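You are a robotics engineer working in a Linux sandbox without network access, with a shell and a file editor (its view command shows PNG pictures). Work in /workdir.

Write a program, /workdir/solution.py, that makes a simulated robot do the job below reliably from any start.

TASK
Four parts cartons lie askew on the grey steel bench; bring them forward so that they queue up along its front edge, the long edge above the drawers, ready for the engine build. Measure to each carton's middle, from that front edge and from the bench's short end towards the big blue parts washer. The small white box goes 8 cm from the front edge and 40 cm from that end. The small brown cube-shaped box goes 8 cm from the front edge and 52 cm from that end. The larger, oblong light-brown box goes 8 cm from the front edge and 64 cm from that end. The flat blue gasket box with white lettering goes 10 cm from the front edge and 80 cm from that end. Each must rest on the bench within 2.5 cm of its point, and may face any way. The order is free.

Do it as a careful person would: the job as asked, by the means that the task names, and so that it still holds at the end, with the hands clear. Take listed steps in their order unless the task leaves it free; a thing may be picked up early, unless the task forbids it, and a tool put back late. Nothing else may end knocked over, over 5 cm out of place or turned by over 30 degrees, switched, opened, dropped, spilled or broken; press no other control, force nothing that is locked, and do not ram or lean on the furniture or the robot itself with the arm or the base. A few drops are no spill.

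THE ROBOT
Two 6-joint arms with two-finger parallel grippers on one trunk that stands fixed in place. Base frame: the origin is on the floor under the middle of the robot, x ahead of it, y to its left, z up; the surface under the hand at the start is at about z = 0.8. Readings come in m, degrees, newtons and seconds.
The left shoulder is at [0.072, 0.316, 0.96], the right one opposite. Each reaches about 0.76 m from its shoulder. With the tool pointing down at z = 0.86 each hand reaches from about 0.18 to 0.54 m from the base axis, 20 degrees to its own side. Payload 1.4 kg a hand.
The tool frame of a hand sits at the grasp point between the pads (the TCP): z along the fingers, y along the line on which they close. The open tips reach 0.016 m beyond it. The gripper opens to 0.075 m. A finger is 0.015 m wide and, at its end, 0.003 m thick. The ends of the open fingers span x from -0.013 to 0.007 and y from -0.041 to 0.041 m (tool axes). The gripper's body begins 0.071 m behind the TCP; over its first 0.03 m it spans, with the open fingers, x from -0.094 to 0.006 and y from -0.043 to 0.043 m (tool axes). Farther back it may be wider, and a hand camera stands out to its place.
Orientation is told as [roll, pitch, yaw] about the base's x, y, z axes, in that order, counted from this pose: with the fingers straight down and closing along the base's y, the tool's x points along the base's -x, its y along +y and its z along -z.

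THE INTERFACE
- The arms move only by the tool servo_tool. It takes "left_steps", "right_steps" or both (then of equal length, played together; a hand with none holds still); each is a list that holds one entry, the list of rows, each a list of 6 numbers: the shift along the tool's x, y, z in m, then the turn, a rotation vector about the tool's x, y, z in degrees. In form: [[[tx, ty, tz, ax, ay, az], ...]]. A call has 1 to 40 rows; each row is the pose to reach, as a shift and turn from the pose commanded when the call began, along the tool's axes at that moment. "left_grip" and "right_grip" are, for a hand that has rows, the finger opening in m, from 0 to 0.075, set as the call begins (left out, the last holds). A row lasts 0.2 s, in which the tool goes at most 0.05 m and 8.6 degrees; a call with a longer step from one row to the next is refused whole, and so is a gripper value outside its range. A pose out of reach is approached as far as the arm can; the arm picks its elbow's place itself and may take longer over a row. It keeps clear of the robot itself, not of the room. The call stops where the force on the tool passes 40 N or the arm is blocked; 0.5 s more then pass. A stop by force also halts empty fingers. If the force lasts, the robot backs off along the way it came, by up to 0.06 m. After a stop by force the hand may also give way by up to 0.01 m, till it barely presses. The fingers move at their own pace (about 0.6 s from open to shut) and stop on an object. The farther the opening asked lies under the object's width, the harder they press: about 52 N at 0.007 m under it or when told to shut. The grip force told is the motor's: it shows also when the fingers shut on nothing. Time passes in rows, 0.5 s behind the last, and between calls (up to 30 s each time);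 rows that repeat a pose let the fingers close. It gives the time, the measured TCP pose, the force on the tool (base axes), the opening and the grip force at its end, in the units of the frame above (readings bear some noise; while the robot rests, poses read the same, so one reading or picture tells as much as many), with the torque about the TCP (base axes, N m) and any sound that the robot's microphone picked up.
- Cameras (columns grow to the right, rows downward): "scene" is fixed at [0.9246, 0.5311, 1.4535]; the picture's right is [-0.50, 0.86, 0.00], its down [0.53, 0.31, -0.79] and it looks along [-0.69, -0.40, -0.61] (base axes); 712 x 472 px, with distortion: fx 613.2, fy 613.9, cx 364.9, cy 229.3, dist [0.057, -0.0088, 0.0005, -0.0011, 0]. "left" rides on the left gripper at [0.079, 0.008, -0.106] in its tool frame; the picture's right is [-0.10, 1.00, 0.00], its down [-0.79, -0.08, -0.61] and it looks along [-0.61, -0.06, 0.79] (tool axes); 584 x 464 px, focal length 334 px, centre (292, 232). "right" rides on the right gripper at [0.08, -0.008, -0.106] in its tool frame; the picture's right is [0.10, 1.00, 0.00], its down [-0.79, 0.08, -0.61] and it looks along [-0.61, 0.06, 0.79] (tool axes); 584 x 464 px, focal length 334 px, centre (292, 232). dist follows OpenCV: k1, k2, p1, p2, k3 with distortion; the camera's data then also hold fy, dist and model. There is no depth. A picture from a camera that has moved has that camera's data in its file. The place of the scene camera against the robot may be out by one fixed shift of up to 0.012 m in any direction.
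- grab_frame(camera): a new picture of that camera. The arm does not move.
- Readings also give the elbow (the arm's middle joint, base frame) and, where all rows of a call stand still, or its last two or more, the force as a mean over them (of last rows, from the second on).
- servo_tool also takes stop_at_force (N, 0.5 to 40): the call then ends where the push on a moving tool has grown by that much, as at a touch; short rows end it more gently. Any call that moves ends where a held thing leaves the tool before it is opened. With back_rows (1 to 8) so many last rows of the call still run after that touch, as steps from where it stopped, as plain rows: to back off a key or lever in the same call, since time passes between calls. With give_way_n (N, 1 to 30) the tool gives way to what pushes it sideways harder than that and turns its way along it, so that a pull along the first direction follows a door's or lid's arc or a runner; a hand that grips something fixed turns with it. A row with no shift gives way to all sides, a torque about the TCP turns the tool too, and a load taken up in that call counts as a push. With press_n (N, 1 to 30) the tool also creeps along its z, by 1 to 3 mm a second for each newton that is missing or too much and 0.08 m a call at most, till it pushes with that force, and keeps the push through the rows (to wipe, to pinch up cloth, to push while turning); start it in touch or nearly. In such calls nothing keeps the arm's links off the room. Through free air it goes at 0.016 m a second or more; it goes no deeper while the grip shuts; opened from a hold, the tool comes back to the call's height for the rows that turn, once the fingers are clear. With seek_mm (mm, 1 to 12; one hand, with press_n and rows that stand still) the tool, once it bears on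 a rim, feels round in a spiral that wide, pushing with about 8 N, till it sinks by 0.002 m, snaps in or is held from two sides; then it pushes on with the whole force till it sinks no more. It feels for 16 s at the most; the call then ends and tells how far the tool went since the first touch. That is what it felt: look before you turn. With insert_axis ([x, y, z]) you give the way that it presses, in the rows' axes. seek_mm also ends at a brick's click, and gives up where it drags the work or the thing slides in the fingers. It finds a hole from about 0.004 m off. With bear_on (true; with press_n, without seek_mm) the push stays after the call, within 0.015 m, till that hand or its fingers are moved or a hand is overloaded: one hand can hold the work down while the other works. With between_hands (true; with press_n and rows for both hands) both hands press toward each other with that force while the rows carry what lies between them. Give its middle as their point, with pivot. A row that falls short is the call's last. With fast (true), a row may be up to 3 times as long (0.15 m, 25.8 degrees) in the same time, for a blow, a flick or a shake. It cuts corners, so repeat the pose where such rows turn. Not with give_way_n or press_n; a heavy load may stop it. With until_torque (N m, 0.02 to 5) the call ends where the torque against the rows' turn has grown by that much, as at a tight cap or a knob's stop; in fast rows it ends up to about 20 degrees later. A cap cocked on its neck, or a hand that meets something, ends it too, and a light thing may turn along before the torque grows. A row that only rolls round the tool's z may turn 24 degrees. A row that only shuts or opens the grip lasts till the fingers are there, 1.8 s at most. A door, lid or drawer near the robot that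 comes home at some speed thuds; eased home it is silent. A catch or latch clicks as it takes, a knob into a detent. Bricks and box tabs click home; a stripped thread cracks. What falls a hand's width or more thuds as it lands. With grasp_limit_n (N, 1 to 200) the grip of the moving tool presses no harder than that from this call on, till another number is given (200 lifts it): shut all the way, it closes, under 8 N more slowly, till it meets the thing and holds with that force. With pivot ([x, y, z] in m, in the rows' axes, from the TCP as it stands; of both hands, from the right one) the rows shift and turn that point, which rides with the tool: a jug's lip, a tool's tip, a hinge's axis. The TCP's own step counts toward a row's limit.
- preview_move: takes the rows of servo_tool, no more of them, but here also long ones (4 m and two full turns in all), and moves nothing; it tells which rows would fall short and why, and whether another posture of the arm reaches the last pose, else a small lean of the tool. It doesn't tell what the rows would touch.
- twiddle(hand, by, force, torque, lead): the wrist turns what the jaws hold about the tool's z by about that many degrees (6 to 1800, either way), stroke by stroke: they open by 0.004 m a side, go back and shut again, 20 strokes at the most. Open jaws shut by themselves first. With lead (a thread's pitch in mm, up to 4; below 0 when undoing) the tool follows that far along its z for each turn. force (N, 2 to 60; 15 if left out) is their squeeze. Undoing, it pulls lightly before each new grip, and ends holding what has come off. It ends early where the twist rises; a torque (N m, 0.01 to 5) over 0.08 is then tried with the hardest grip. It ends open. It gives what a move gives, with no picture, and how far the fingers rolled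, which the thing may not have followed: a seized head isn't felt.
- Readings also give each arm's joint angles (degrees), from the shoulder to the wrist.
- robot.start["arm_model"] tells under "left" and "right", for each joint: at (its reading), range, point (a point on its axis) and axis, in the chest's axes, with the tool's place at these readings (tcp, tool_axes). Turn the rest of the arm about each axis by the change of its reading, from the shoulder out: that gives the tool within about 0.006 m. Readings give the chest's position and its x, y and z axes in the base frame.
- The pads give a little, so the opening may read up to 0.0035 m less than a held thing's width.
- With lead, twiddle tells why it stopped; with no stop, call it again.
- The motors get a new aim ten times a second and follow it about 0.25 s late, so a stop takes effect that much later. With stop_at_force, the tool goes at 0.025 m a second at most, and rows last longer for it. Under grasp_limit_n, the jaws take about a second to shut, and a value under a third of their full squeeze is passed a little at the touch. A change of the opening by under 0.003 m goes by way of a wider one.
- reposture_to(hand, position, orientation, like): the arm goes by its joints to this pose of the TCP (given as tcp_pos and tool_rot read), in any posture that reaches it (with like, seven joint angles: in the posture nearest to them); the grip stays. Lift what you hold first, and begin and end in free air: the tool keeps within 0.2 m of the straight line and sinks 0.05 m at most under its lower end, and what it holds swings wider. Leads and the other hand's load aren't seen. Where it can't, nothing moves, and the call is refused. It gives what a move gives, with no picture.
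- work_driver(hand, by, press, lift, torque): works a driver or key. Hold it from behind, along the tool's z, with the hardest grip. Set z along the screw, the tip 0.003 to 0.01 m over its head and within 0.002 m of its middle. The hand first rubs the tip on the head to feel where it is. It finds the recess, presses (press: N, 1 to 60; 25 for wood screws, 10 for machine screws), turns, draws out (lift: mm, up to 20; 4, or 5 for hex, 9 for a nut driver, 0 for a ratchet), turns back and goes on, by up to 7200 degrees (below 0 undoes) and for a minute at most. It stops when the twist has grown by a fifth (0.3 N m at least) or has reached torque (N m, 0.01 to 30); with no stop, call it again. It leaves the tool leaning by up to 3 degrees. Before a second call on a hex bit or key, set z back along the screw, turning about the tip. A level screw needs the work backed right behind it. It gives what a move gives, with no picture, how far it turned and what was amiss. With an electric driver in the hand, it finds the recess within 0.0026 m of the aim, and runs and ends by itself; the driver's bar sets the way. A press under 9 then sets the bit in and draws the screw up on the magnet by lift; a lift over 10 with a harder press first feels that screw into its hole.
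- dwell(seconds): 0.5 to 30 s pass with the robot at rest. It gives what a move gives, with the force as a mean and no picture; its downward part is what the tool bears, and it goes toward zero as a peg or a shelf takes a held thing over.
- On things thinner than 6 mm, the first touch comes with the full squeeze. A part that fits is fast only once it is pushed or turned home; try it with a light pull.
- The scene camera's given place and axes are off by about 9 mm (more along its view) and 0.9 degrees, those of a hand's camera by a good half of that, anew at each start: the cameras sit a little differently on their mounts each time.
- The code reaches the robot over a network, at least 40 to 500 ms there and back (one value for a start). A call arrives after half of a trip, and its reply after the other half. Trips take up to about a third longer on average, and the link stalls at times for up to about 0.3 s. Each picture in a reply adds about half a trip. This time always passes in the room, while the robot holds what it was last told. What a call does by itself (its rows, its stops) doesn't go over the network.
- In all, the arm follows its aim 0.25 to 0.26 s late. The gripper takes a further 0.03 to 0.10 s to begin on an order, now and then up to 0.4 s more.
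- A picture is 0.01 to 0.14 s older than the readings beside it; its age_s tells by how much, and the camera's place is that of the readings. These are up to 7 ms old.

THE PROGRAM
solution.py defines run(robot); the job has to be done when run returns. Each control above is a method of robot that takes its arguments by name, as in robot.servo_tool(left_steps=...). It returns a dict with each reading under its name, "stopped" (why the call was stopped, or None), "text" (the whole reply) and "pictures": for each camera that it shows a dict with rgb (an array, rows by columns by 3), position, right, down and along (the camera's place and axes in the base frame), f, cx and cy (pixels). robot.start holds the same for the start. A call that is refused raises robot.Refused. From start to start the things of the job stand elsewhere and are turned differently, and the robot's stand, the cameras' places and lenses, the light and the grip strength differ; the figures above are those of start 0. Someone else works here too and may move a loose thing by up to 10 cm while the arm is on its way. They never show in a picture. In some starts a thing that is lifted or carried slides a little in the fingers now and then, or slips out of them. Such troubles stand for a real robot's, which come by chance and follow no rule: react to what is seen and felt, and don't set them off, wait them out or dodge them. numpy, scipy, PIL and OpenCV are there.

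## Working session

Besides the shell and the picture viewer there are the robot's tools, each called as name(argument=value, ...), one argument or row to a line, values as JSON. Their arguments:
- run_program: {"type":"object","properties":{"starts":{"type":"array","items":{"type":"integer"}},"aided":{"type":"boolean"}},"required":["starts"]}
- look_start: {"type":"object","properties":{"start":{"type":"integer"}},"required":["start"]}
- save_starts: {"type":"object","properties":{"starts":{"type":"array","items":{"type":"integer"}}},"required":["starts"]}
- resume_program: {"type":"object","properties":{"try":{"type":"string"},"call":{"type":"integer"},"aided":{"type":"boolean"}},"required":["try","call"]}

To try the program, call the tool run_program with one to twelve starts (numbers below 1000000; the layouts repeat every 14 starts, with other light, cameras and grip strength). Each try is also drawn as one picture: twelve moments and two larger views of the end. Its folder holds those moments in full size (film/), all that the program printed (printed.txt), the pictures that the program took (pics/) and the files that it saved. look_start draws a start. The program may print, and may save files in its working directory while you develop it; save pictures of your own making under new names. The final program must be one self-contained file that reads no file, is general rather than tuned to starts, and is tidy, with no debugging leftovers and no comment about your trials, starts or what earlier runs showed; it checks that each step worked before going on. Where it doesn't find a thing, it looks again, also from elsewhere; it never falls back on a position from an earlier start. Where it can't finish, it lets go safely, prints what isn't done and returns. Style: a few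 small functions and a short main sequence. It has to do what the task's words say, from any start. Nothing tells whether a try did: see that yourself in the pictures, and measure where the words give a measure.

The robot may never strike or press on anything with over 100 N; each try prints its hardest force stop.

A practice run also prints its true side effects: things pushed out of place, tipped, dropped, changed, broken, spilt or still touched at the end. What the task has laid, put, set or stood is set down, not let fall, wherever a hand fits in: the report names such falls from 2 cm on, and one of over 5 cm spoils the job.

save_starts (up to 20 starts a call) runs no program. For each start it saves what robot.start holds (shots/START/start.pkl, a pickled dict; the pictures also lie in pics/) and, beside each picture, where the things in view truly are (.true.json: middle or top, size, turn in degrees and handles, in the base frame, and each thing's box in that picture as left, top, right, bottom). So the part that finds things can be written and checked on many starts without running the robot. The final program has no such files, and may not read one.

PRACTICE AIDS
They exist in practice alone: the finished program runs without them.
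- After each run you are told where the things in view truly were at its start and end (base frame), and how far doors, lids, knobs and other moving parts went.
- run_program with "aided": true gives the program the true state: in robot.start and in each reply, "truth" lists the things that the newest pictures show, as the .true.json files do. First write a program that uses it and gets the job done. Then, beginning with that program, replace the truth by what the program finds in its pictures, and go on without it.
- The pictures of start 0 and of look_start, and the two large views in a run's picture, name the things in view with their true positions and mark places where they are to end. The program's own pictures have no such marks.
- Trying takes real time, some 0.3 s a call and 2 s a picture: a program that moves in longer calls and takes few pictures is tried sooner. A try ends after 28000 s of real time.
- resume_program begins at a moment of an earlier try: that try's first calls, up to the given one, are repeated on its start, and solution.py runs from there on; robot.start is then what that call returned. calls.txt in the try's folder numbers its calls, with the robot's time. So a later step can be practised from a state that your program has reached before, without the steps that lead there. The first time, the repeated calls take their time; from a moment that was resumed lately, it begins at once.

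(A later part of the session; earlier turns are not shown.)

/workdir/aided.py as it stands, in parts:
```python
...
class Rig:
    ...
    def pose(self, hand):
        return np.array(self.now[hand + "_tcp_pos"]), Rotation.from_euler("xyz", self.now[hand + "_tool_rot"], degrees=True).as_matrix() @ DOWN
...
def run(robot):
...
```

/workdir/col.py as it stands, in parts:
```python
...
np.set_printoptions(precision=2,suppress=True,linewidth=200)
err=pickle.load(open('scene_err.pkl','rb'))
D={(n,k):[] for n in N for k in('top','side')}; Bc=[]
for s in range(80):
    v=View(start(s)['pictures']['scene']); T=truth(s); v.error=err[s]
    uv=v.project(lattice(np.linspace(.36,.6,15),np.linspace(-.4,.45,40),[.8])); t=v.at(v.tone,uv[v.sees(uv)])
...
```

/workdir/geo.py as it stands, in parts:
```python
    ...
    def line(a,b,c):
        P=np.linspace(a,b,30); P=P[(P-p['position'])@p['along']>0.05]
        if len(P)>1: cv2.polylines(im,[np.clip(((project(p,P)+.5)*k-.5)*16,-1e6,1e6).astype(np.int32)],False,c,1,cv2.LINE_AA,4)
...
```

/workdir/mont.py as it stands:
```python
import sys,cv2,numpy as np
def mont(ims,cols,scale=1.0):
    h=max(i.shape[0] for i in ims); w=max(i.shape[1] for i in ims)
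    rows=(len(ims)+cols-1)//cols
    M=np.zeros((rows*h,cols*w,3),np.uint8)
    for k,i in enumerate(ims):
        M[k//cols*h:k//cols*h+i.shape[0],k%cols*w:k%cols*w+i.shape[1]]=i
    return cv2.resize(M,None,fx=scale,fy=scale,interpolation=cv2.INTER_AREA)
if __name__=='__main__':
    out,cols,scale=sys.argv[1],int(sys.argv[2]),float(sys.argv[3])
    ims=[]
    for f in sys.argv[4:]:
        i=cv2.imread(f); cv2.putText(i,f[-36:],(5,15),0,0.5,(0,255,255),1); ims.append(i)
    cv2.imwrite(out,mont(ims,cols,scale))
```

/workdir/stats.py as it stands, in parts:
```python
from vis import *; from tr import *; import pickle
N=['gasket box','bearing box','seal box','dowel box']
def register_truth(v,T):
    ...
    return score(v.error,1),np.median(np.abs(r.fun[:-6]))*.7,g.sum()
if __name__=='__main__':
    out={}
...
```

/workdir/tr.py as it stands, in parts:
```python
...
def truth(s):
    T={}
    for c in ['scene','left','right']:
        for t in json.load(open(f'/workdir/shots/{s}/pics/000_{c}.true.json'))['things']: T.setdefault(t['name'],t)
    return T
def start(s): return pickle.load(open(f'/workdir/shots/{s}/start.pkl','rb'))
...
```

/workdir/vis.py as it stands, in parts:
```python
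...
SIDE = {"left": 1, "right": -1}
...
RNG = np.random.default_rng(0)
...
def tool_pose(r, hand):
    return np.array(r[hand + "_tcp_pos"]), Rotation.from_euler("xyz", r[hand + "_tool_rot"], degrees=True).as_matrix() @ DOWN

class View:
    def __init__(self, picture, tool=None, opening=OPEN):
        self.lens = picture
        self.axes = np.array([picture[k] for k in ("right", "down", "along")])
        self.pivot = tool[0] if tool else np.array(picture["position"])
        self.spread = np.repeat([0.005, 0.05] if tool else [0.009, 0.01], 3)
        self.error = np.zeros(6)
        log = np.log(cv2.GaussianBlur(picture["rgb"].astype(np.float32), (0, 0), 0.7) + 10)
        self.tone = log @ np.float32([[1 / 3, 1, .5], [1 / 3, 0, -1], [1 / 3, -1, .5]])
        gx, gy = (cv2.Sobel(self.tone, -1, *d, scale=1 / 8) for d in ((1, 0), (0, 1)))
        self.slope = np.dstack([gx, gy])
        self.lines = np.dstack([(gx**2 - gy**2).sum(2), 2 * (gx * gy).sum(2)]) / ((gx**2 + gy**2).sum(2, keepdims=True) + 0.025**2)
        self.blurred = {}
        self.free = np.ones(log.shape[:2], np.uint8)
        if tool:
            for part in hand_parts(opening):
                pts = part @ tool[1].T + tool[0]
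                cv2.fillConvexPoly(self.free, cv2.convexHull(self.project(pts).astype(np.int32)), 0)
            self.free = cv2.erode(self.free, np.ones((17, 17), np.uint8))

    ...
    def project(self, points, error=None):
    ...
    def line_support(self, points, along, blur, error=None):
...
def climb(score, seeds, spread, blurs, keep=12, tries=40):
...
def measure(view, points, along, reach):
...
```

View /workdir/v/a.png

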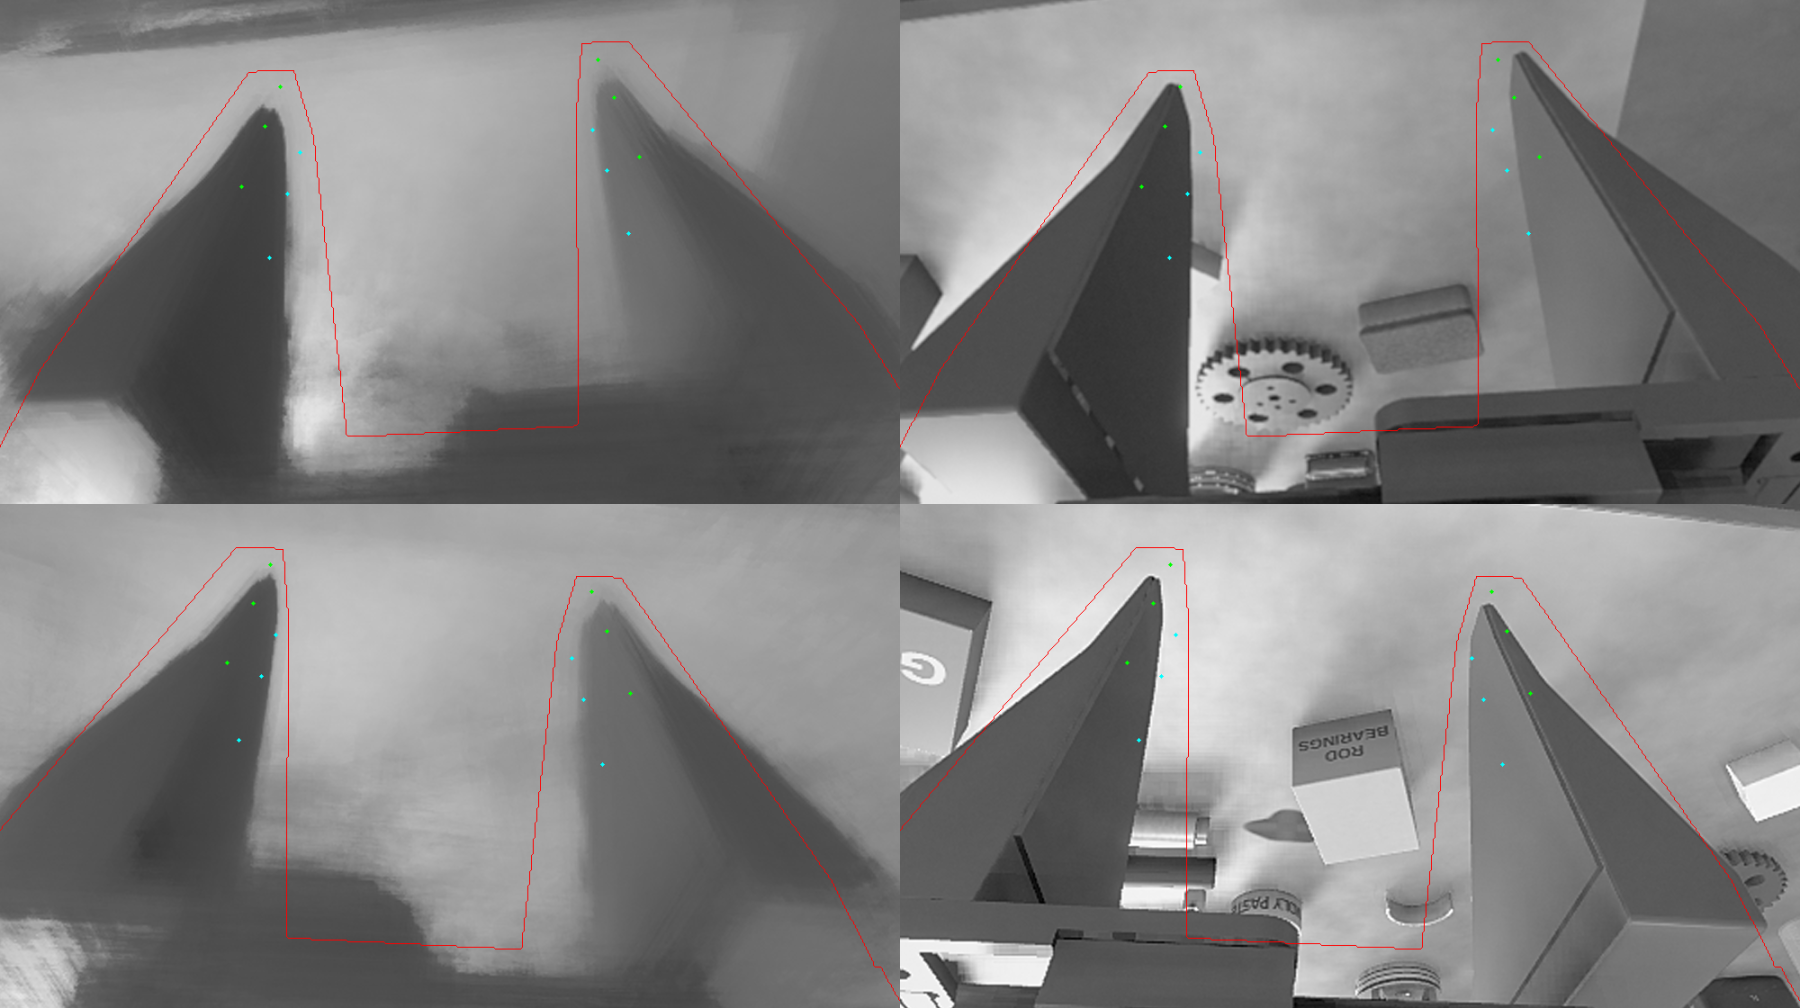

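```bash
cd /workdir; cat > fing.py <<'E'
from vis import *; from tr import *
np.set_printoptions(precision=4,suppress=True,linewidth=200)
def outline(V):
    t=np.linspace(.15,.85,5)[:,None,None]
    P=(V[:-1]*(1-t)+V[1:]*t).reshape(-1,3); A=np.tile(np.diff(V,axis=0),(5,1)); A=A/np.linalg.norm(A,axis=1,keepdims=True)
    return np.vstack([P,P*[1,-1,1]]),np.vstack([A,A*[1,-1,1]])
d=start(4); tool=tool_pose(d,'left'); p=d['pictures']['left']; v=View(p)
def back(px,py,ax,val):
    u=(px/.9+100)/2-.5; w=(py/.9+300)/2-.5
    r=tool[1].T@(v.axes.T@[(u-292)/334.3,(w-232)/334.3,1]); o=tool[1].T@(p['position']-tool[0])
    return o+r*(val-o[ax])/r[ax]
print(back(283,400,1,-.0375),back(285,140,1,-.0375),back(268,105,2,.016),back(205,180,0,.004),back(70,295,0,.004))
print(back(630,340,1,.0375),back(598,115,1,.0375),back(607,80,2,.016),back(668,138,0,.004),back(880,290,0,.004))
def verts(q): return np.array([[q[0],.0375,-.02],[q[1],.0375,q[2]],[q[3],.0375,.016],[q[3],q[4],.016],[.004,q[5],q[6]],[.004,q[7],-.03]])
a=back(630,340,1,.0375);b=back(598,115,1,.0375);c=back(607,80,2,.016);e=back(668,138,0,.004);f=back(880,290,0,.004)
q=np.array([np.interp(-.02,[a[2],b[2]],[a[0],b[0]]),b[0],b[2],c[0],.040,e[1],e[2],np.interp(-.03,[f[2],e[2]],[f[1],e[1]])])
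S=[]
for s in range(0,50):
    d=start(s)
    for h in SIDE:
        v=View(d['pictures'][h]); v.spread=np.repeat([.004,.006],3); S.append((v,tool_pose(d,h),s,h))
for it in range(3):
    P,A=outline(verts(q)); M=[];Q=[]
    for v,tool,s,h in S:
        W=P@tool[1].T+tool[0]; B=A@tool[1].T
        sc=lambda e,blur: v.line_support(W,B,blur,e)[0].mean(-1)
        if it<2: v.error,_=climb(sc,RNG.normal(size=(800,6))*v.spread,v.spread*.25,[4,3,2,2,1.5,1],keep=6,tries=40)
        for reach in(3,2):
            g,uv,n=measure(v,W,B,reach)
            r=least_squares(lambda e:np.r_[((v.project(W[g],e)-uv[g])*n[g]).sum(1)/.7,e/v.spread*.7],v.error,loss='cauchy',x_scale=v.spread); v.error=r.x
        M.append((g,uv,n)); Q.append([sc(v.error,1),np.median(np.abs(r.fun[:-6]))*.7,*(v.axes@v.error[:3]*1e3),*np.degrees(v.axes@v.error[3:])])
    Q=np.array(Q); print(np.percentile(Q[:,:2],[0,5,50,100],axis=0).T, 'mean',Q[0::2,2:].mean(0).round(2),Q[1::2,2:].mean(0).round(2),'sd',Q[:,2:].std(0).round(2))
    mean=Q[:,2:].mean(0); 
    for v,tool,s,h in S: v.error=v.error-np.r_[v.axes.T@mean[:3]*1e-3,v.axes.T@np.radians(mean[3:])]
    def res(q):
        P,_=outline(verts(q)); return np.concatenate([((v.project(P[g]@tool[1].T+tool[0])-uv[g])*n[g]).sum(1) for (v,tool,s,h),(g,uv,n) in zip(S,M)]+[(q-q0)/.001])
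    q0=q.copy(); q=least_squares(res,q,loss='cauchy',x_scale=.001).x; print(verts(q).round(4).tolist())
E
time python3 fing.py
```

```text
[-0.0384 -0.0375 -0.0376] [-0.0033 -0.0375  0.0086] [ 0.0023 -0.0418  0.016 ] [ 0.004  -0.0478 -0.0133] [ 0.004  -0.0625 -0.0413]
[-0.0357  0.0375 -0.0296] [-0.0058  0.0375  0.0121] [0.0014 0.04   0.016 ] [ 0.004   0.0457 -0.0112] [ 0.004   0.0641 -0.0503]
[[0.3836 0.433  0.6621 0.8244]
 [0.203  0.315  0.4167 0.6039]] mean [ 0.54 -4.65  0.94 -3.19  0.01  0.23] [-0.39 -2.58 -1.22 -2.72  0.25 -0.06] sd [3.78 4.95 5.58 1.65 0.65 0.38]
[[-0.0305, 0.0375, -0.02], [-0.0062, 0.0375, 0.0134], [0.0058, 0.0375, 0.016], [0.0058, 0.0402, 0.016], [0.004, 0.0465, -0.0069], [0.004, 0.0566, -0.03]]
[[0.726  0.752  0.8355 0.8941]
 [0.1479 0.1811 0.2452 0.4156]] mean [ 1.04 -4.03  1.15 -1.54 -0.28  0.09] [-0.57 -2.41 -0.98 -1.31  0.4   0.1 ] sd [3.55 3.72 5.9  0.46 0.5  0.29]
[[-0.0306, 0.0375, -0.02], [-0.0068, 0.0375, 0.0136], [0.0062, 0.0375, 0.016], [0.0062, 0.0405, 0.016], [0.004, 0.0466, -0.0079], [0.004, 0.0559, -0.03]]
[[0.7259 0.7842 0.8381 0.8816]
 [0.053  0.1232 0.2334 0.3741]] mean [ 1.1  -0.85  1.15 -0.12 -0.32  0.02] [-0.98  0.25 -0.89 -0.11  0.56  0.2 ] sd [3.61 3.62 5.93 0.34 0.52 0.31]
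[[-0.0305, 0.0375, -0.02], [-0.0072, 0.0375, 0.0132], [0.0062, 0.0375, 0.016], [0.0062, 0.0405, 0.016], [0.004, 0.0466, -0.008], [0.004, 0.0559, -0.03]]
real	0m37.991s
user	0m33.750s
sys	0m6.754s
```

```bash
cd /workdir; cat > solution.py <<'E'
"""Queue four cartons along the front edge of the bench.

The cameras are calibrated against the cartons and the bench's edges. Cartons that fit between
the fingers are carried just clear of the bench; wider ones are slid by their lids.
Lengths are in m and angles in radians, in the robot's base frame unless said otherwise.
"""
import itertools
from collections import namedtuple
from dataclasses import dataclass

import cv2
import numpy as np
from scipy.optimize import least_squares
from scipy.spatial.transform import Rotation

UP = np.array([0.0, 0.0, 1.0])
SIDE = {"left": 1, "right": -1}
DOWN = np.diag([-1.0, 1.0, -1.0])  # tool axes with the fingers straight down
OPEN = 0.075
TIP = 0.016  # how far the fingertips reach beyond the TCP
RNG = np.random.default_rng(0)


@dataclass(eq=False)
class Carton:
    name: str
    size: tuple
    warmth: tuple  # range of log(red / blue) on its faces, against the grey of the bench
    from_front: float
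    from_end: float
    pose: np.ndarray = None  # x, y, yaw; None while it is not found


def make_cartons():
    return [
        Carton("blue gasket box", (0.16, 0.12, 0.03), (-1.1, -0.2), 0.10, 0.80),
        Carton("light-brown box", (0.075, 0.1, 0.055), (0.18, 0.36), 0.08, 0.64),
        Carton("brown cube", (0.05, 0.05, 0.067), (0.38, 0.62), 0.08, 0.52),
        Carton("white box", (0.05, 0.06, 0.025), (-0.06, 0.09), 0.08, 0.40),
    ]


# ---------------------------------------------------------------- geometry

def lattice(*axes):
    return np.array(list(itertools.product(*axes)), float)


# Sample points on the edges and faces of the cube from -1 to 1.
EDGES = np.vstack([np.roll(lattice(np.linspace(-0.8, 0.8, 6), (-1, 1), (-1, 1)), k, 1) for k in range(3)])
FACES = np.vstack([np.roll(lattice((-1, 1), (-0.7, 0, 0.7), (-0.7, 0, 0.7)), k, 1) for k in range(3)])
CORNERS = lattice((-1, 1), (-1, 1), (-1, 1))
# Outline of one open finger as the hand camera sees it, in tool axes.
FINGER = np.array([[-30.5, 37.5, -20], [-7.2, 37.5, 13.2], [6.2, 37.5, 16],
                   [6.2, 40.5, 16], [4, 46.6, -8], [4, 56, -30]]) / 1000


def turn(yaw):
    return Rotation.from_rotvec(np.multiply.outer(yaw, UP)).as_matrix()


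def pointing(yaw, lean):
    """Tool axes with the fingers down, leant forward about the line on which they close."""
    return Rotation.from_euler("yz", [-lean, yaw]).as_matrix() @ DOWN


def on_carton(unit, size, pose, height):
    """Places unit-cube points on a carton, for one pose or many; also gives the way their edges run."""
    axes = np.swapaxes(turn(pose[..., 2]), -1, -2)
    middle = (pose * [1, 1, 0] + UP * (height + size[2] / 2))[..., None, :]
    return unit * np.divide(size, 2) @ axes + middle, (np.abs(unit) < 1) @ axes


def facing(unit, size, pose, height, eye):
    """Which unit-cube points lie on a face of the carton that is turned to the eye."""
    offset = (eye - pose * [1, 1, 0] - UP * (height + size[2] / 2))[..., None, :]
    return (np.trunc(unit) * (offset @ turn(pose[..., 2])) / np.divide(size, 2)).max(-1) > 1


def on_bench(bench, from_front, from_end):
    """Points on the bench (corner x, corner y, yaw, height). Seen from the drawers, the washer's end is on the left."""
    inward, leftward, _ = np.moveaxis(turn(bench[..., 2]), -1, 0)
    spots = np.column_stack([from_front, from_end])
    return bench[..., None, [0, 1, 3]] + spots @ np.stack([inward, -leftward], -2)


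def bench_edges(bench, spots):
    """Points and directions on the front edge (from_front 0) and the end edge (from_end 0)."""
    points = on_bench(bench, *spots.T)
    return points, (on_bench(bench, *(spots + (spots > 0)).T) - points)


FRONT_EDGE = lattice([0], np.linspace(0.02, 1.2, 60))
END_EDGE = lattice(np.linspace(0.02, 0.4, 20), [0])


# ---------------------------------------------------------------- pictures

class View:
    """A picture with its camera; error holds the camera's shift and its turn about the pivot."""

    def __init__(self, picture, tool=None):
        self.lens, self.error = picture, np.zeros(6)
        self.position = self.pivot = np.array(picture["position"])
        self.axes = np.array([picture[k] for k in ("right", "down", "along")]).T
        self.spread = np.repeat([0.01, 0.01], 3)
        log = np.log(cv2.GaussianBlur(picture["rgb"].astype(np.float32), (0, 0), 0.7) + 10)
        self.tone = log @ np.float32([[1 / 3, 1, 0.5], [1 / 3, 0, -1], [1 / 3, -1, 0.5]])
        self.slopes = gx, gy = [cv2.Sobel(self.tone, -1, *d, scale=1 / 8) for d in ((1, 0), (0, 1))]
        power = (gx**2 + gy**2).sum(2, keepdims=True) + 0.025**2
        self.lines = {0: np.dstack([(gx**2 - gy**2).sum(2), 2 * (gx * gy).sum(2)]) / power}
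        self.hand = np.zeros(log.shape[:2], np.uint8)
        if tool:
            self.mount_on(*tool)

    def mount_on(self, tcp, axes):
        """Sets a hand camera right against the open fingers in its picture, and masks them out."""
        fingers = [FINGER * [1, side, 1] @ axes.T + tcp for side in (1, -1)]
        points = np.vstack([f[:-1] + t * np.diff(f, axis=0) for f in fingers for t in (0.15, 0.4, 0.6, 0.85)])
        along = np.vstack([np.diff(f, axis=0) for f in fingers for _ in range(4)])
        self.spread = np.repeat([0.004, 0.005], 3)
        align(self, points, along / np.linalg.norm(along, axis=1, keepdims=True))
        self.position, self.axes = self.eye(), Rotation.from_rotvec(self.error[3:]).as_matrix() @ self.axes
        self.pivot, self.error, self.spread = tcp, np.zeros(6), np.repeat([0.006, 0.05], 3)
        for outline in map(self.project, fingers):
            flared = np.vstack([outline, outline[[0, -1]] + 4 * (outline[[0, -1]] - outline[[1, -2]])])
            cv2.fillPoly(self.hand, [np.roll(flared[[0, 1, 2, 3, 4, 5, 7, 6]], 1, 0).astype(np.int32)], 1)
        self.hand[int(outline[:, 1].max()) + 50:] = 1
        self.hand = cv2.dilate(self.hand, np.ones((11, 11), np.uint8))

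    def eye(self, error=None):
        error = self.error if error is None else error
        return self.pivot + error[..., :3] + Rotation.from_rotvec(error[..., 3:]).apply(self.position - self.pivot)

    def project(self, points, error=None):
        error = self.error if error is None else error
        q = (points - self.eye(error)[..., None, :]) @ (Rotation.from_rotvec(error[..., 3:]).as_matrix() @ self.axes)
        x, y = (np.clip(q[..., k] / np.maximum(q[..., 2], 1e-3), -2, 2) for k in (0, 1))
        lens = self.lens
        if "dist" in lens:
            k1, k2, p1, p2, k3 = lens["dist"]
            r = x * x + y * y
            gain = 1 + r * (k1 + r * (k2 + r * k3)) + 2 * (p1 * y + p2 * x)
            x, y = x * gain + p2 * r, y * gain + p1 * r
        return np.stack([lens["f"] * x + lens["cx"], lens.get("fy", lens["f"]) * y + lens["cy"]], -1)

    def normals(self, points, along, error=None):
        """Pixels of edge points, and the edge's unit normal there."""
        uv = self.project(points, error)
        step = self.project(points + 0.002 * along, error) - uv
        return uv, step[..., ::-1] * [1, -1] / (np.linalg.norm(step, axis=-1, keepdims=True) + 1e-9)

    def shows(self, uv):
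        middle = np.divide(self.hand.shape[::-1], 2)
        return (np.abs(uv - middle) < middle - 3).all(-1) & (pixels(self.hand, uv) == 0)

    def support(self, points, along, blur, error=None):
        """How plainly (-1 to 1) an edge of the right direction shows at each point, and the points' pixels."""
        if blur not in self.lines:
            self.lines[blur] = cv2.GaussianBlur(self.lines[0], (0, 0), blur)
        uv, n = self.normals(points, along, error)
        field = pixels(self.lines[blur], uv)
        return field[..., 0] * (n[..., 0]**2 - n[..., 1]**2) + 2 * field[..., 1] * n[..., 0] * n[..., 1], uv

    def misfit(self, points, along, reach):
        """Finds the picture's edges within reach pixels of the points; gives a function for the distances to them."""
        uv, n = self.normals(points, along)
        steps = np.arange(-reach, reach + 0.1, 0.25)
        probe = (uv[:, None] + steps[:, None] * n[:, None]).astype(np.float32)
        across = sum(cv2.remap(self.slopes[k], probe, None, cv2.INTER_CUBIC) * n[:, k, None, None] for k in (0, 1))
        power = np.linalg.norm(across, axis=2)
        peak = (power >= np.roll(power, 1, 1)) & (power > np.roll(power, -1, 1)) & (np.abs(steps) < reach)
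        merit = peak * np.minimum(power, 0.15) * np.exp(-(steps / reach)**2)
        found = uv + steps[merit.argmax(1), None] * n
        weight = (merit.max(1) > 0.015) & self.shows(uv)
        return lambda points, error: ((self.project(points, error) - found) * n).sum(1) * weight / 0.7


def pixels(image, uv):
    rows, cols = image.shape[:2]
    return image[np.clip(uv[..., 1] + 0.5, 0, rows - 1).astype(int), np.clip(uv[..., 0] + 0.5, 0, cols - 1).astype(int)]


def mean_of(values, used, doubt):
    """Mean over the used values, drawn toward zero where they are few."""
    return (values * used).sum(-1) / (used.sum(-1) + doubt)


def climb(score, guesses, spread, blurs):
    """Random ascent from the best guesses, on ever sharper pictures; gives the best result and its score."""
    first = np.concatenate([score(part, blurs[0]) for part in np.array_split(guesses, len(guesses) // 3000 + 1)])
    best = guesses[np.argsort(-first)[:24]]
    for k, blur in enumerate(blurs):
        trials = best[:, None] + RNG.normal(size=(len(best), 40, len(spread))) * spread * 0.75**k
        trials[:, 0] = best
        scores = score(trials.reshape(-1, len(spread)), blur).reshape(len(best), -1)
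        best = trials[np.arange(len(best)), scores.argmax(1)]
    return best[scores.max(1).argmax()], scores.max()


def solve(residuals, start, spread):
    return least_squares(residuals, start, x_scale=spread, loss="soft_l1", max_nfev=25).x


def align(view, points, along):
    """Finds the camera error at which the given edges fall on those in the picture."""
    def score(errors, blur):
        support, uv = view.support(points, along, blur, errors)
        return mean_of(support, view.shows(uv), 15) - 0.002 * ((errors / view.spread)**2).sum(-1)

    guesses = RNG.normal(size=(int(1e5 * view.spread[3]), 6)) * view.spread
    view.error, _ = climb(score, guesses, np.minimum(view.spread / 2, 0.012), (5, 5, 3, 3, 2, 2, 1, 1))
    for reach in (4, 3, 2):
        misfit = view.misfit(points, along, reach)
        view.error = solve(lambda e: np.r_[misfit(points, e), e / view.spread], view.error, view.spread)


# ---------------------------------------------------------------- the bench and the cartons on it

class World:
    def __init__(self):
        self.cartons = make_cartons()
        self.bench = np.array([0.3, 0.6, 0.0, 0.8])  # corner x, corner y, yaw, height; refined by the survey
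        self.scene_error = np.zeros(6)

    def found(self, but=None):
        return [c for c in self.cartons if c.pose is not None and c is not but]

    def goal(self, carton):
        return on_bench(self.bench, carton.from_front, carton.from_end)[0, :2]

    def cover(self, view, but):
        """For each pixel, the distance of the nearest other carton that fills it."""
        depth = np.full(view.hand.shape, 9, np.float32)
        for c in self.found(but):
            corners = on_carton(CORNERS, c.size, c.pose, self.bench[3])[0]
            mask = cv2.fillConvexPoly(np.zeros_like(view.hand), cv2.convexHull(view.project(corners).astype(np.int32)), 1)
            depth[mask > 0] = np.minimum(depth[mask > 0], np.linalg.norm(c.pose[:2] - view.eye()[:2]))
        return depth

    def likeness(self, view, carton):
        """Gives a function that scores poses of a carton (up to 1) by its edges and its colour in a view."""
        height, eye, depth = self.bench[3], view.eye(), self.cover(view, carton)
        uv = view.project(lattice(np.linspace(0.36, 0.62, 20), np.linspace(-0.5, 0.55, 60), [height]))
        warmth = view.tone[..., 1] - np.median(pixels(view.tone[..., 1], uv[view.shows(uv)]))
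        colour = np.exp(-((warmth - np.clip(warmth, *carton.warmth)) / 0.06)**2)

        def usable(unit, poses, uv):
            in_front = pixels(depth, uv) > np.linalg.norm(poses[:, None, :2] - eye[:2], axis=-1) - 0.04
            return facing(unit, carton.size, poses, height, eye) & view.shows(uv) & in_front

        def score(poses, blur):
            support, uv = view.support(*on_carton(EDGES, carton.size, poses, height), blur)
            edges = mean_of(support, usable(EDGES, poses, uv), 6)
            uv = view.project(on_carton(FACES, carton.size, poses, height)[0])
            return edges * (0.3 + 0.7 * mean_of(pixels(colour, uv), usable(FACES, poses, uv), 1))

        return score

    def find(self, view, carton):
        step = min(carton.size[:2]) / 6
        guesses = lattice(np.arange(0.22, 0.74, step), np.arange(-0.62, 0.68, step), np.radians(np.arange(0, 180, 15)))
        return climb(self.likeness(view, carton), guesses, np.array([step / 2, step / 2, 0.12]), (2, 2, 1.5, 1.5, 1, 1, 1, 1))
E
cat > t1.py <<'E'
import sys,time,pickle
from solution import *; from tr import *
from multiprocessing import Pool
cv2.setNumThreads(1)
N=['gasket box','bearing box','seal box','dowel box']
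err=pickle.load(open('scene_err.pkl','rb'))
def one(s):
    t0=time.time()
    v=View(start(s)['pictures']['scene']); T=truth(s); w=World(); out=[]
    for c,n in zip(w.cartons,N):
        c.pose,sc=w.find(v,c)
        P=np.array([T[n]['centre']]); d=np.linalg.norm(v.project(P,err[s])-v.project(np.array([[*c.pose[:2],P[0,2]]])))
        dy=(np.degrees(c.pose[2])-T[n]['yaw']+45)%90-45 if n=='seal box' else (np.degrees(c.pose[2])-T[n]['yaw']+90)%180-90
        out.append((sc,d,dy))
    return s,np.array(out),time.time()-t0
if __name__=='__main__':
    R=Pool(2).map(one,range(int(sys.argv[1])))
    for s,o,t in R:
        if o[:,1].max()>3 or np.abs(o[:,2]).max()>6 or o[:,0].min()<.35: print(s,o.round(2).tolist())
    print(np.percentile([o[:,0] for s,o,t in R],[0,10,50,100],axis=0).round(2),np.mean([t for s,o,t in R]))
E
export OMP_NUM_THREADS=1 OPENBLAS_NUM_THREADS=1; time python3 t1.py 20
```

```text
4 [[0.72, 0.23, 0.18], [0.69, 0.66, -0.6], [0.69, 0.24, 3.36], [0.66, 117.84, 52.01]]
5 [[0.71, 0.45, -1.28], [0.71, 0.2, 0.26], [0.48, 0.73, 2.53], [0.5, 321.13, 40.03]]
10 [[0.72, 0.94, -0.36], [0.69, 0.3, 0.54], [0.51, 0.26, 1.16], [0.6, 116.47, 80.99]]
11 [[0.44, 0.35, 0.45], [0.7, 0.32, -0.58], [0.48, 0.21, -0.63], [0.49, 268.33, 15.75]]
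18 [[0.45, 0.46, -0.3], [0.69, 0.4, 0.07], [0.75, 0.08, 0.51], [0.51, 324.47, -57.58]]
19 [[0.71, 0.82, -1.18], [0.72, 0.04, -0.78], [0.46, 1.44, 3.74], [0.47, 320.09, 41.82]]
[[0.44 0.51 0.45 0.46]
 [0.58 0.62 0.48 0.49]
 [0.71 0.69 0.6  0.61]
 [0.77 0.75 0.77 0.71]] 16.24380295276642
real	2m57.996s
user	4m49.243s
sys	0m30.172s
```

```bash
cd /workdir; cat > dbg.py <<'E'
from solution import *
from mont import mont
PAIRS=[(a,b) for a in range(8) for b in range(a) if np.abs(CORNERS[a]-CORNERS[b]).sum()==2]
def draw(v,w,k=1.5,poses=None,bench=True):
    im=cv2.resize(v.lens['rgb'][:,:,::-1].copy(),None,fx=k,fy=k,interpolation=cv2.INTER_CUBIC)
    f=lambda P:(((v.project(P)+.5)*k-.5)*16).astype(np.int32)
    for c in w.found():
        U=f(on_carton(CORNERS,c.size,c.pose,w.bench[3])[0])
        for a,b in PAIRS: cv2.line(im,tuple(U[a].tolist()),tuple(U[b].tolist()),(0,255,0),1,cv2.LINE_AA,4)
    if bench:
        for E in(FRONT_EDGE,END_EDGE):
            for u in f(bench_edges(w.bench,E)[0]): cv2.circle(im,tuple(u.tolist()),24,(0,0,255),-1,cv2.LINE_AA,4)
    for c in cv2.findContours(v.hand,cv2.RETR_LIST,cv2.CHAIN_APPROX_SIMPLE)[0]: cv2.polylines(im,[(c*k).astype(np.int32)],True,(255,0,255))
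    return im
E
python3 - <<'E'
from dbg import *; from tr import *
ims=[]
for s in (4,5,10,18):
    v=View(start(s)['pictures']['scene']); w=World(); c=w.cartons[3]; c.pose,sc=w.find(v,c); print(s,c.pose,sc); ims.append(draw(v,w,1,bench=False))
cv2.imwrite('v/a.png',mont(ims,2))
E
```

```text
4 [0.50074863 0.32026892 2.32102846] 0.5888779062701406
5 [ 0.65912037 -0.44769544  1.50364461] 0.5012258911646597
10 [0.56398561 0.40354211 1.10481469] 0.5073945643120485
18 [ 0.63481673 -0.20193571  1.5527214 ] 0.4401527846640194
```

View /workdir/v/a.png

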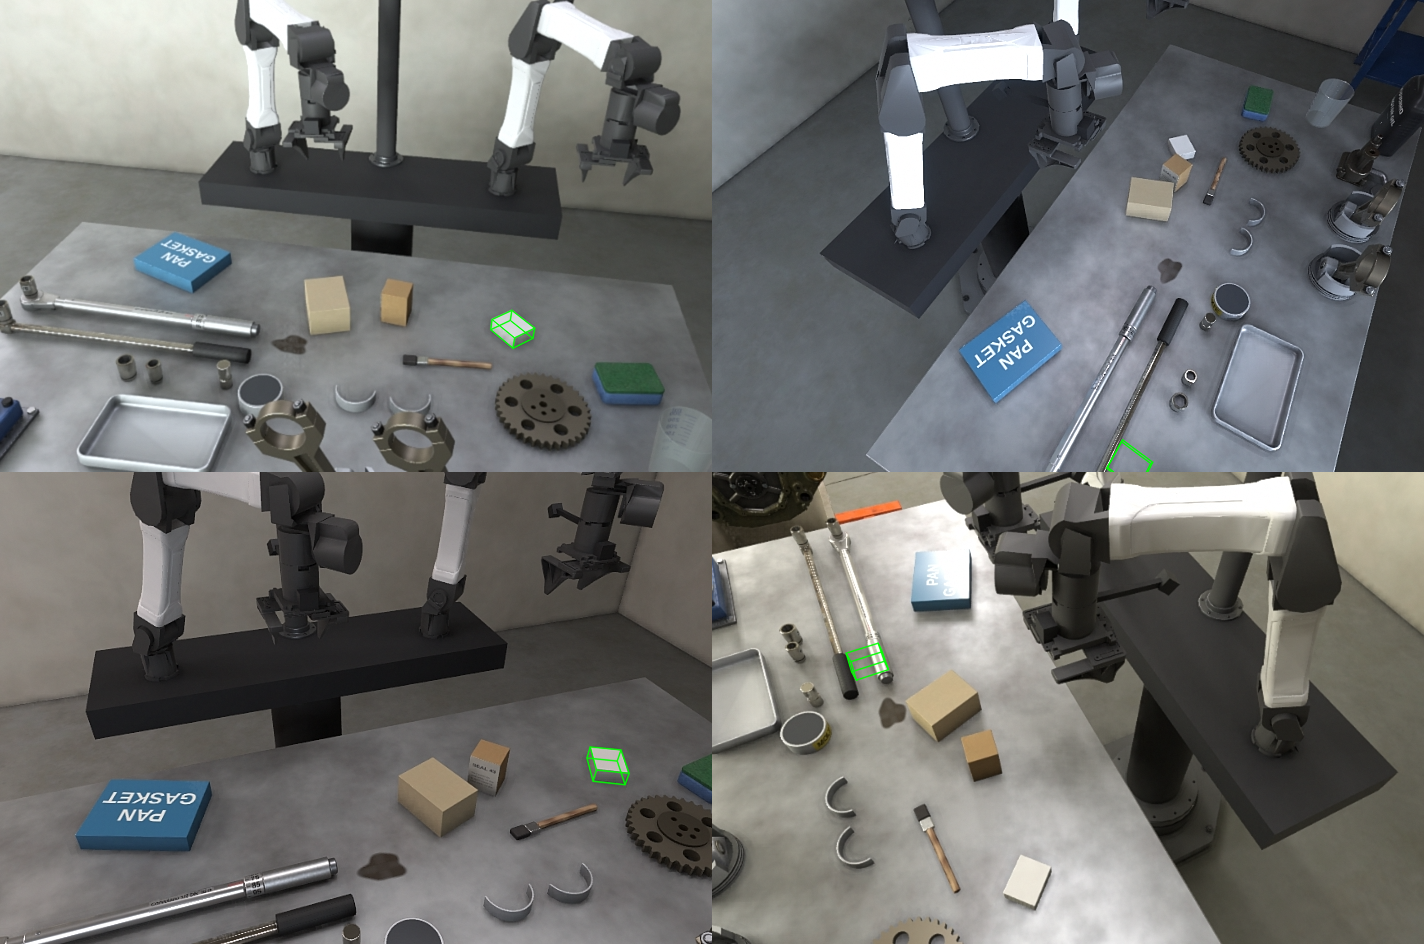

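```bash
cd /workdir; python3 - <<'E'
s=open('solution.py').read()
s=s.replace("""    from_front: float
    from_end: float
    pose""","""    lightness: float  # least log brightness of its lid, against the bench
    from_front: float
    from_end: float
    pose""")
s=s.replace("(-1.1, -0.2), 0.10","(-1.1, -0.2), -0.6, 0.10").replace("(0.18, 0.36), 0.08","(0.18, 0.36), -0.4, 0.08").replace("(0.38, 0.62), 0.08","(0.38, 0.62), -0.6, 0.08").replace("(-0.06, 0.09), 0.08","(-0.06, 0.09), 0.15, 0.08")
s=s.replace("""def turn(yaw):
    return Rotation.from_rotvec(np.multiply.outer(yaw, UP)).as_matrix()
""","""def turn(yaw):
    c, s = np.cos(yaw), np.sin(yaw)
    return np.stack([c, -s, 0 * c, s, c, 0 * c, 0 * c, 0 * c, 0 * c + 1], -1).reshape(*np.shape(yaw), 3, 3)
""")
a=s.index("    def likeness(")
s=s[:a]+'''    def likeness(self, view, carton):
        """Gives two functions that score poses of a carton in a view (up to 1): by colour, and by colour and edges."""
        height, eye, depth = self.bench[3], view.eye(), self.cover(view, carton)
        uv = view.project(lattice(np.linspace(0.36, 0.62, 20), np.linspace(-0.5, 0.55, 60), [height]))
        light, warmth, _ = np.moveaxis(view.tone - np.median(pixels(view.tone, uv[view.shows(uv)]), 0), 2, 0)
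        hue = np.exp(-((warmth - np.clip(warmth, *carton.warmth)) / 0.06)**2)
        bright = np.exp(-(np.minimum(light - carton.lightness, 0) / 0.2)**2)

        def usable(unit, poses, uv):
            in_front = pixels(depth, uv) > np.linalg.norm(poses[:, None, :2] - eye[:2], axis=-1) - 0.04
            return facing(unit, carton.size, poses, height, eye) & view.shows(uv) & in_front

        def by_colour(poses):
            uv = view.project(on_carton(FACES, carton.size, poses, height)[0])
            used = usable(FACES, poses, uv)
            return mean_of(pixels(hue, uv), used, 1) * mean_of(pixels(bright, uv), used & (FACES[:, 2] == 1), 0.5)

        def by_all(poses, blur):
            support, uv = view.support(*on_carton(EDGES, carton.size, poses, height), blur)
            used = usable(EDGES, poses, uv)
            each_way = mean_of(support.reshape(len(poses), 3, -1), used.reshape(len(poses), 3, -1), 1).clip(0)
            return np.sqrt(mean_of(support, used, 6).clip(0) * each_way[:, :2].min(1)) * np.sqrt(by_colour(poses))

        return by_colour, by_all

    def find(self, view, carton):
        by_colour, by_all = self.likeness(view, carton)
        step = min(carton.size[:2]) / 6
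        spots = lattice(np.arange(0.22, 0.74, step), np.arange(-0.62, 0.68, step), [0])
        for other in self.found(carton):
            spots = spots[np.linalg.norm(spots[:, :2] - other.pose[:2], axis=1) > 0.45 * (min(other.size[:2]) + min(carton.size[:2]))]
        colour = by_colour(spots)
        guesses = spots[colour >= 0.5 * colour.max(), None] + lattice([0], [0], np.radians(np.arange(0, 180, 15)))
        return climb(by_all, guesses.reshape(-1, 3), np.array([step / 2, step / 2, 0.12]), (2, 2, 1.5, 1.5, 1, 1, 1, 1))
'''
open('solution.py','w').write(s)
s=open('t1.py').read()
s=s.replace("    return s,np.array(out)","""    for k,(c,n) in enumerate(zip(w.cartons,N)):
        p=c.pose; v.hand[:]=0
        cv2.fillConvexPoly(v.hand,cv2.convexHull(v.project(on_carton(CORNERS*1.15,c.size,p,.8)[0]).astype(np.int32)),1)
        out[k]+=(w.find(v,c)[1],) if k>0 else (0,)
    return s,np.array(out)""").replace("    print(np.perc","    print('rival',np.percentile([o[:,3] for s,o,t in R],[50,90,100],axis=0).round(2), [(s,(o[:,0]-o[:,3]).round(2).tolist()) for s,o,t in R if (o[:,0]-o[:,3]).min()<.1])\n    print(np.perc")
open('t1.py','w').write(s)
E
export OMP_NUM_THREADS=1 OPENBLAS_NUM_THREADS=1; time python3 t1.py 80
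```

```text
rival [[0.   0.16 0.06 0.27]
 [0.   0.22 0.14 0.34]
 [0.   0.28 0.22 0.41]] []
[[0.42 0.53 0.46 0.46]
 [0.58 0.59 0.49 0.57]
 [0.74 0.67 0.65 0.65]
 [0.8  0.75 0.8  0.76]] 8.950353780388832
real	6m1.035s
user	10m34.985s
sys	1m1.435s
```

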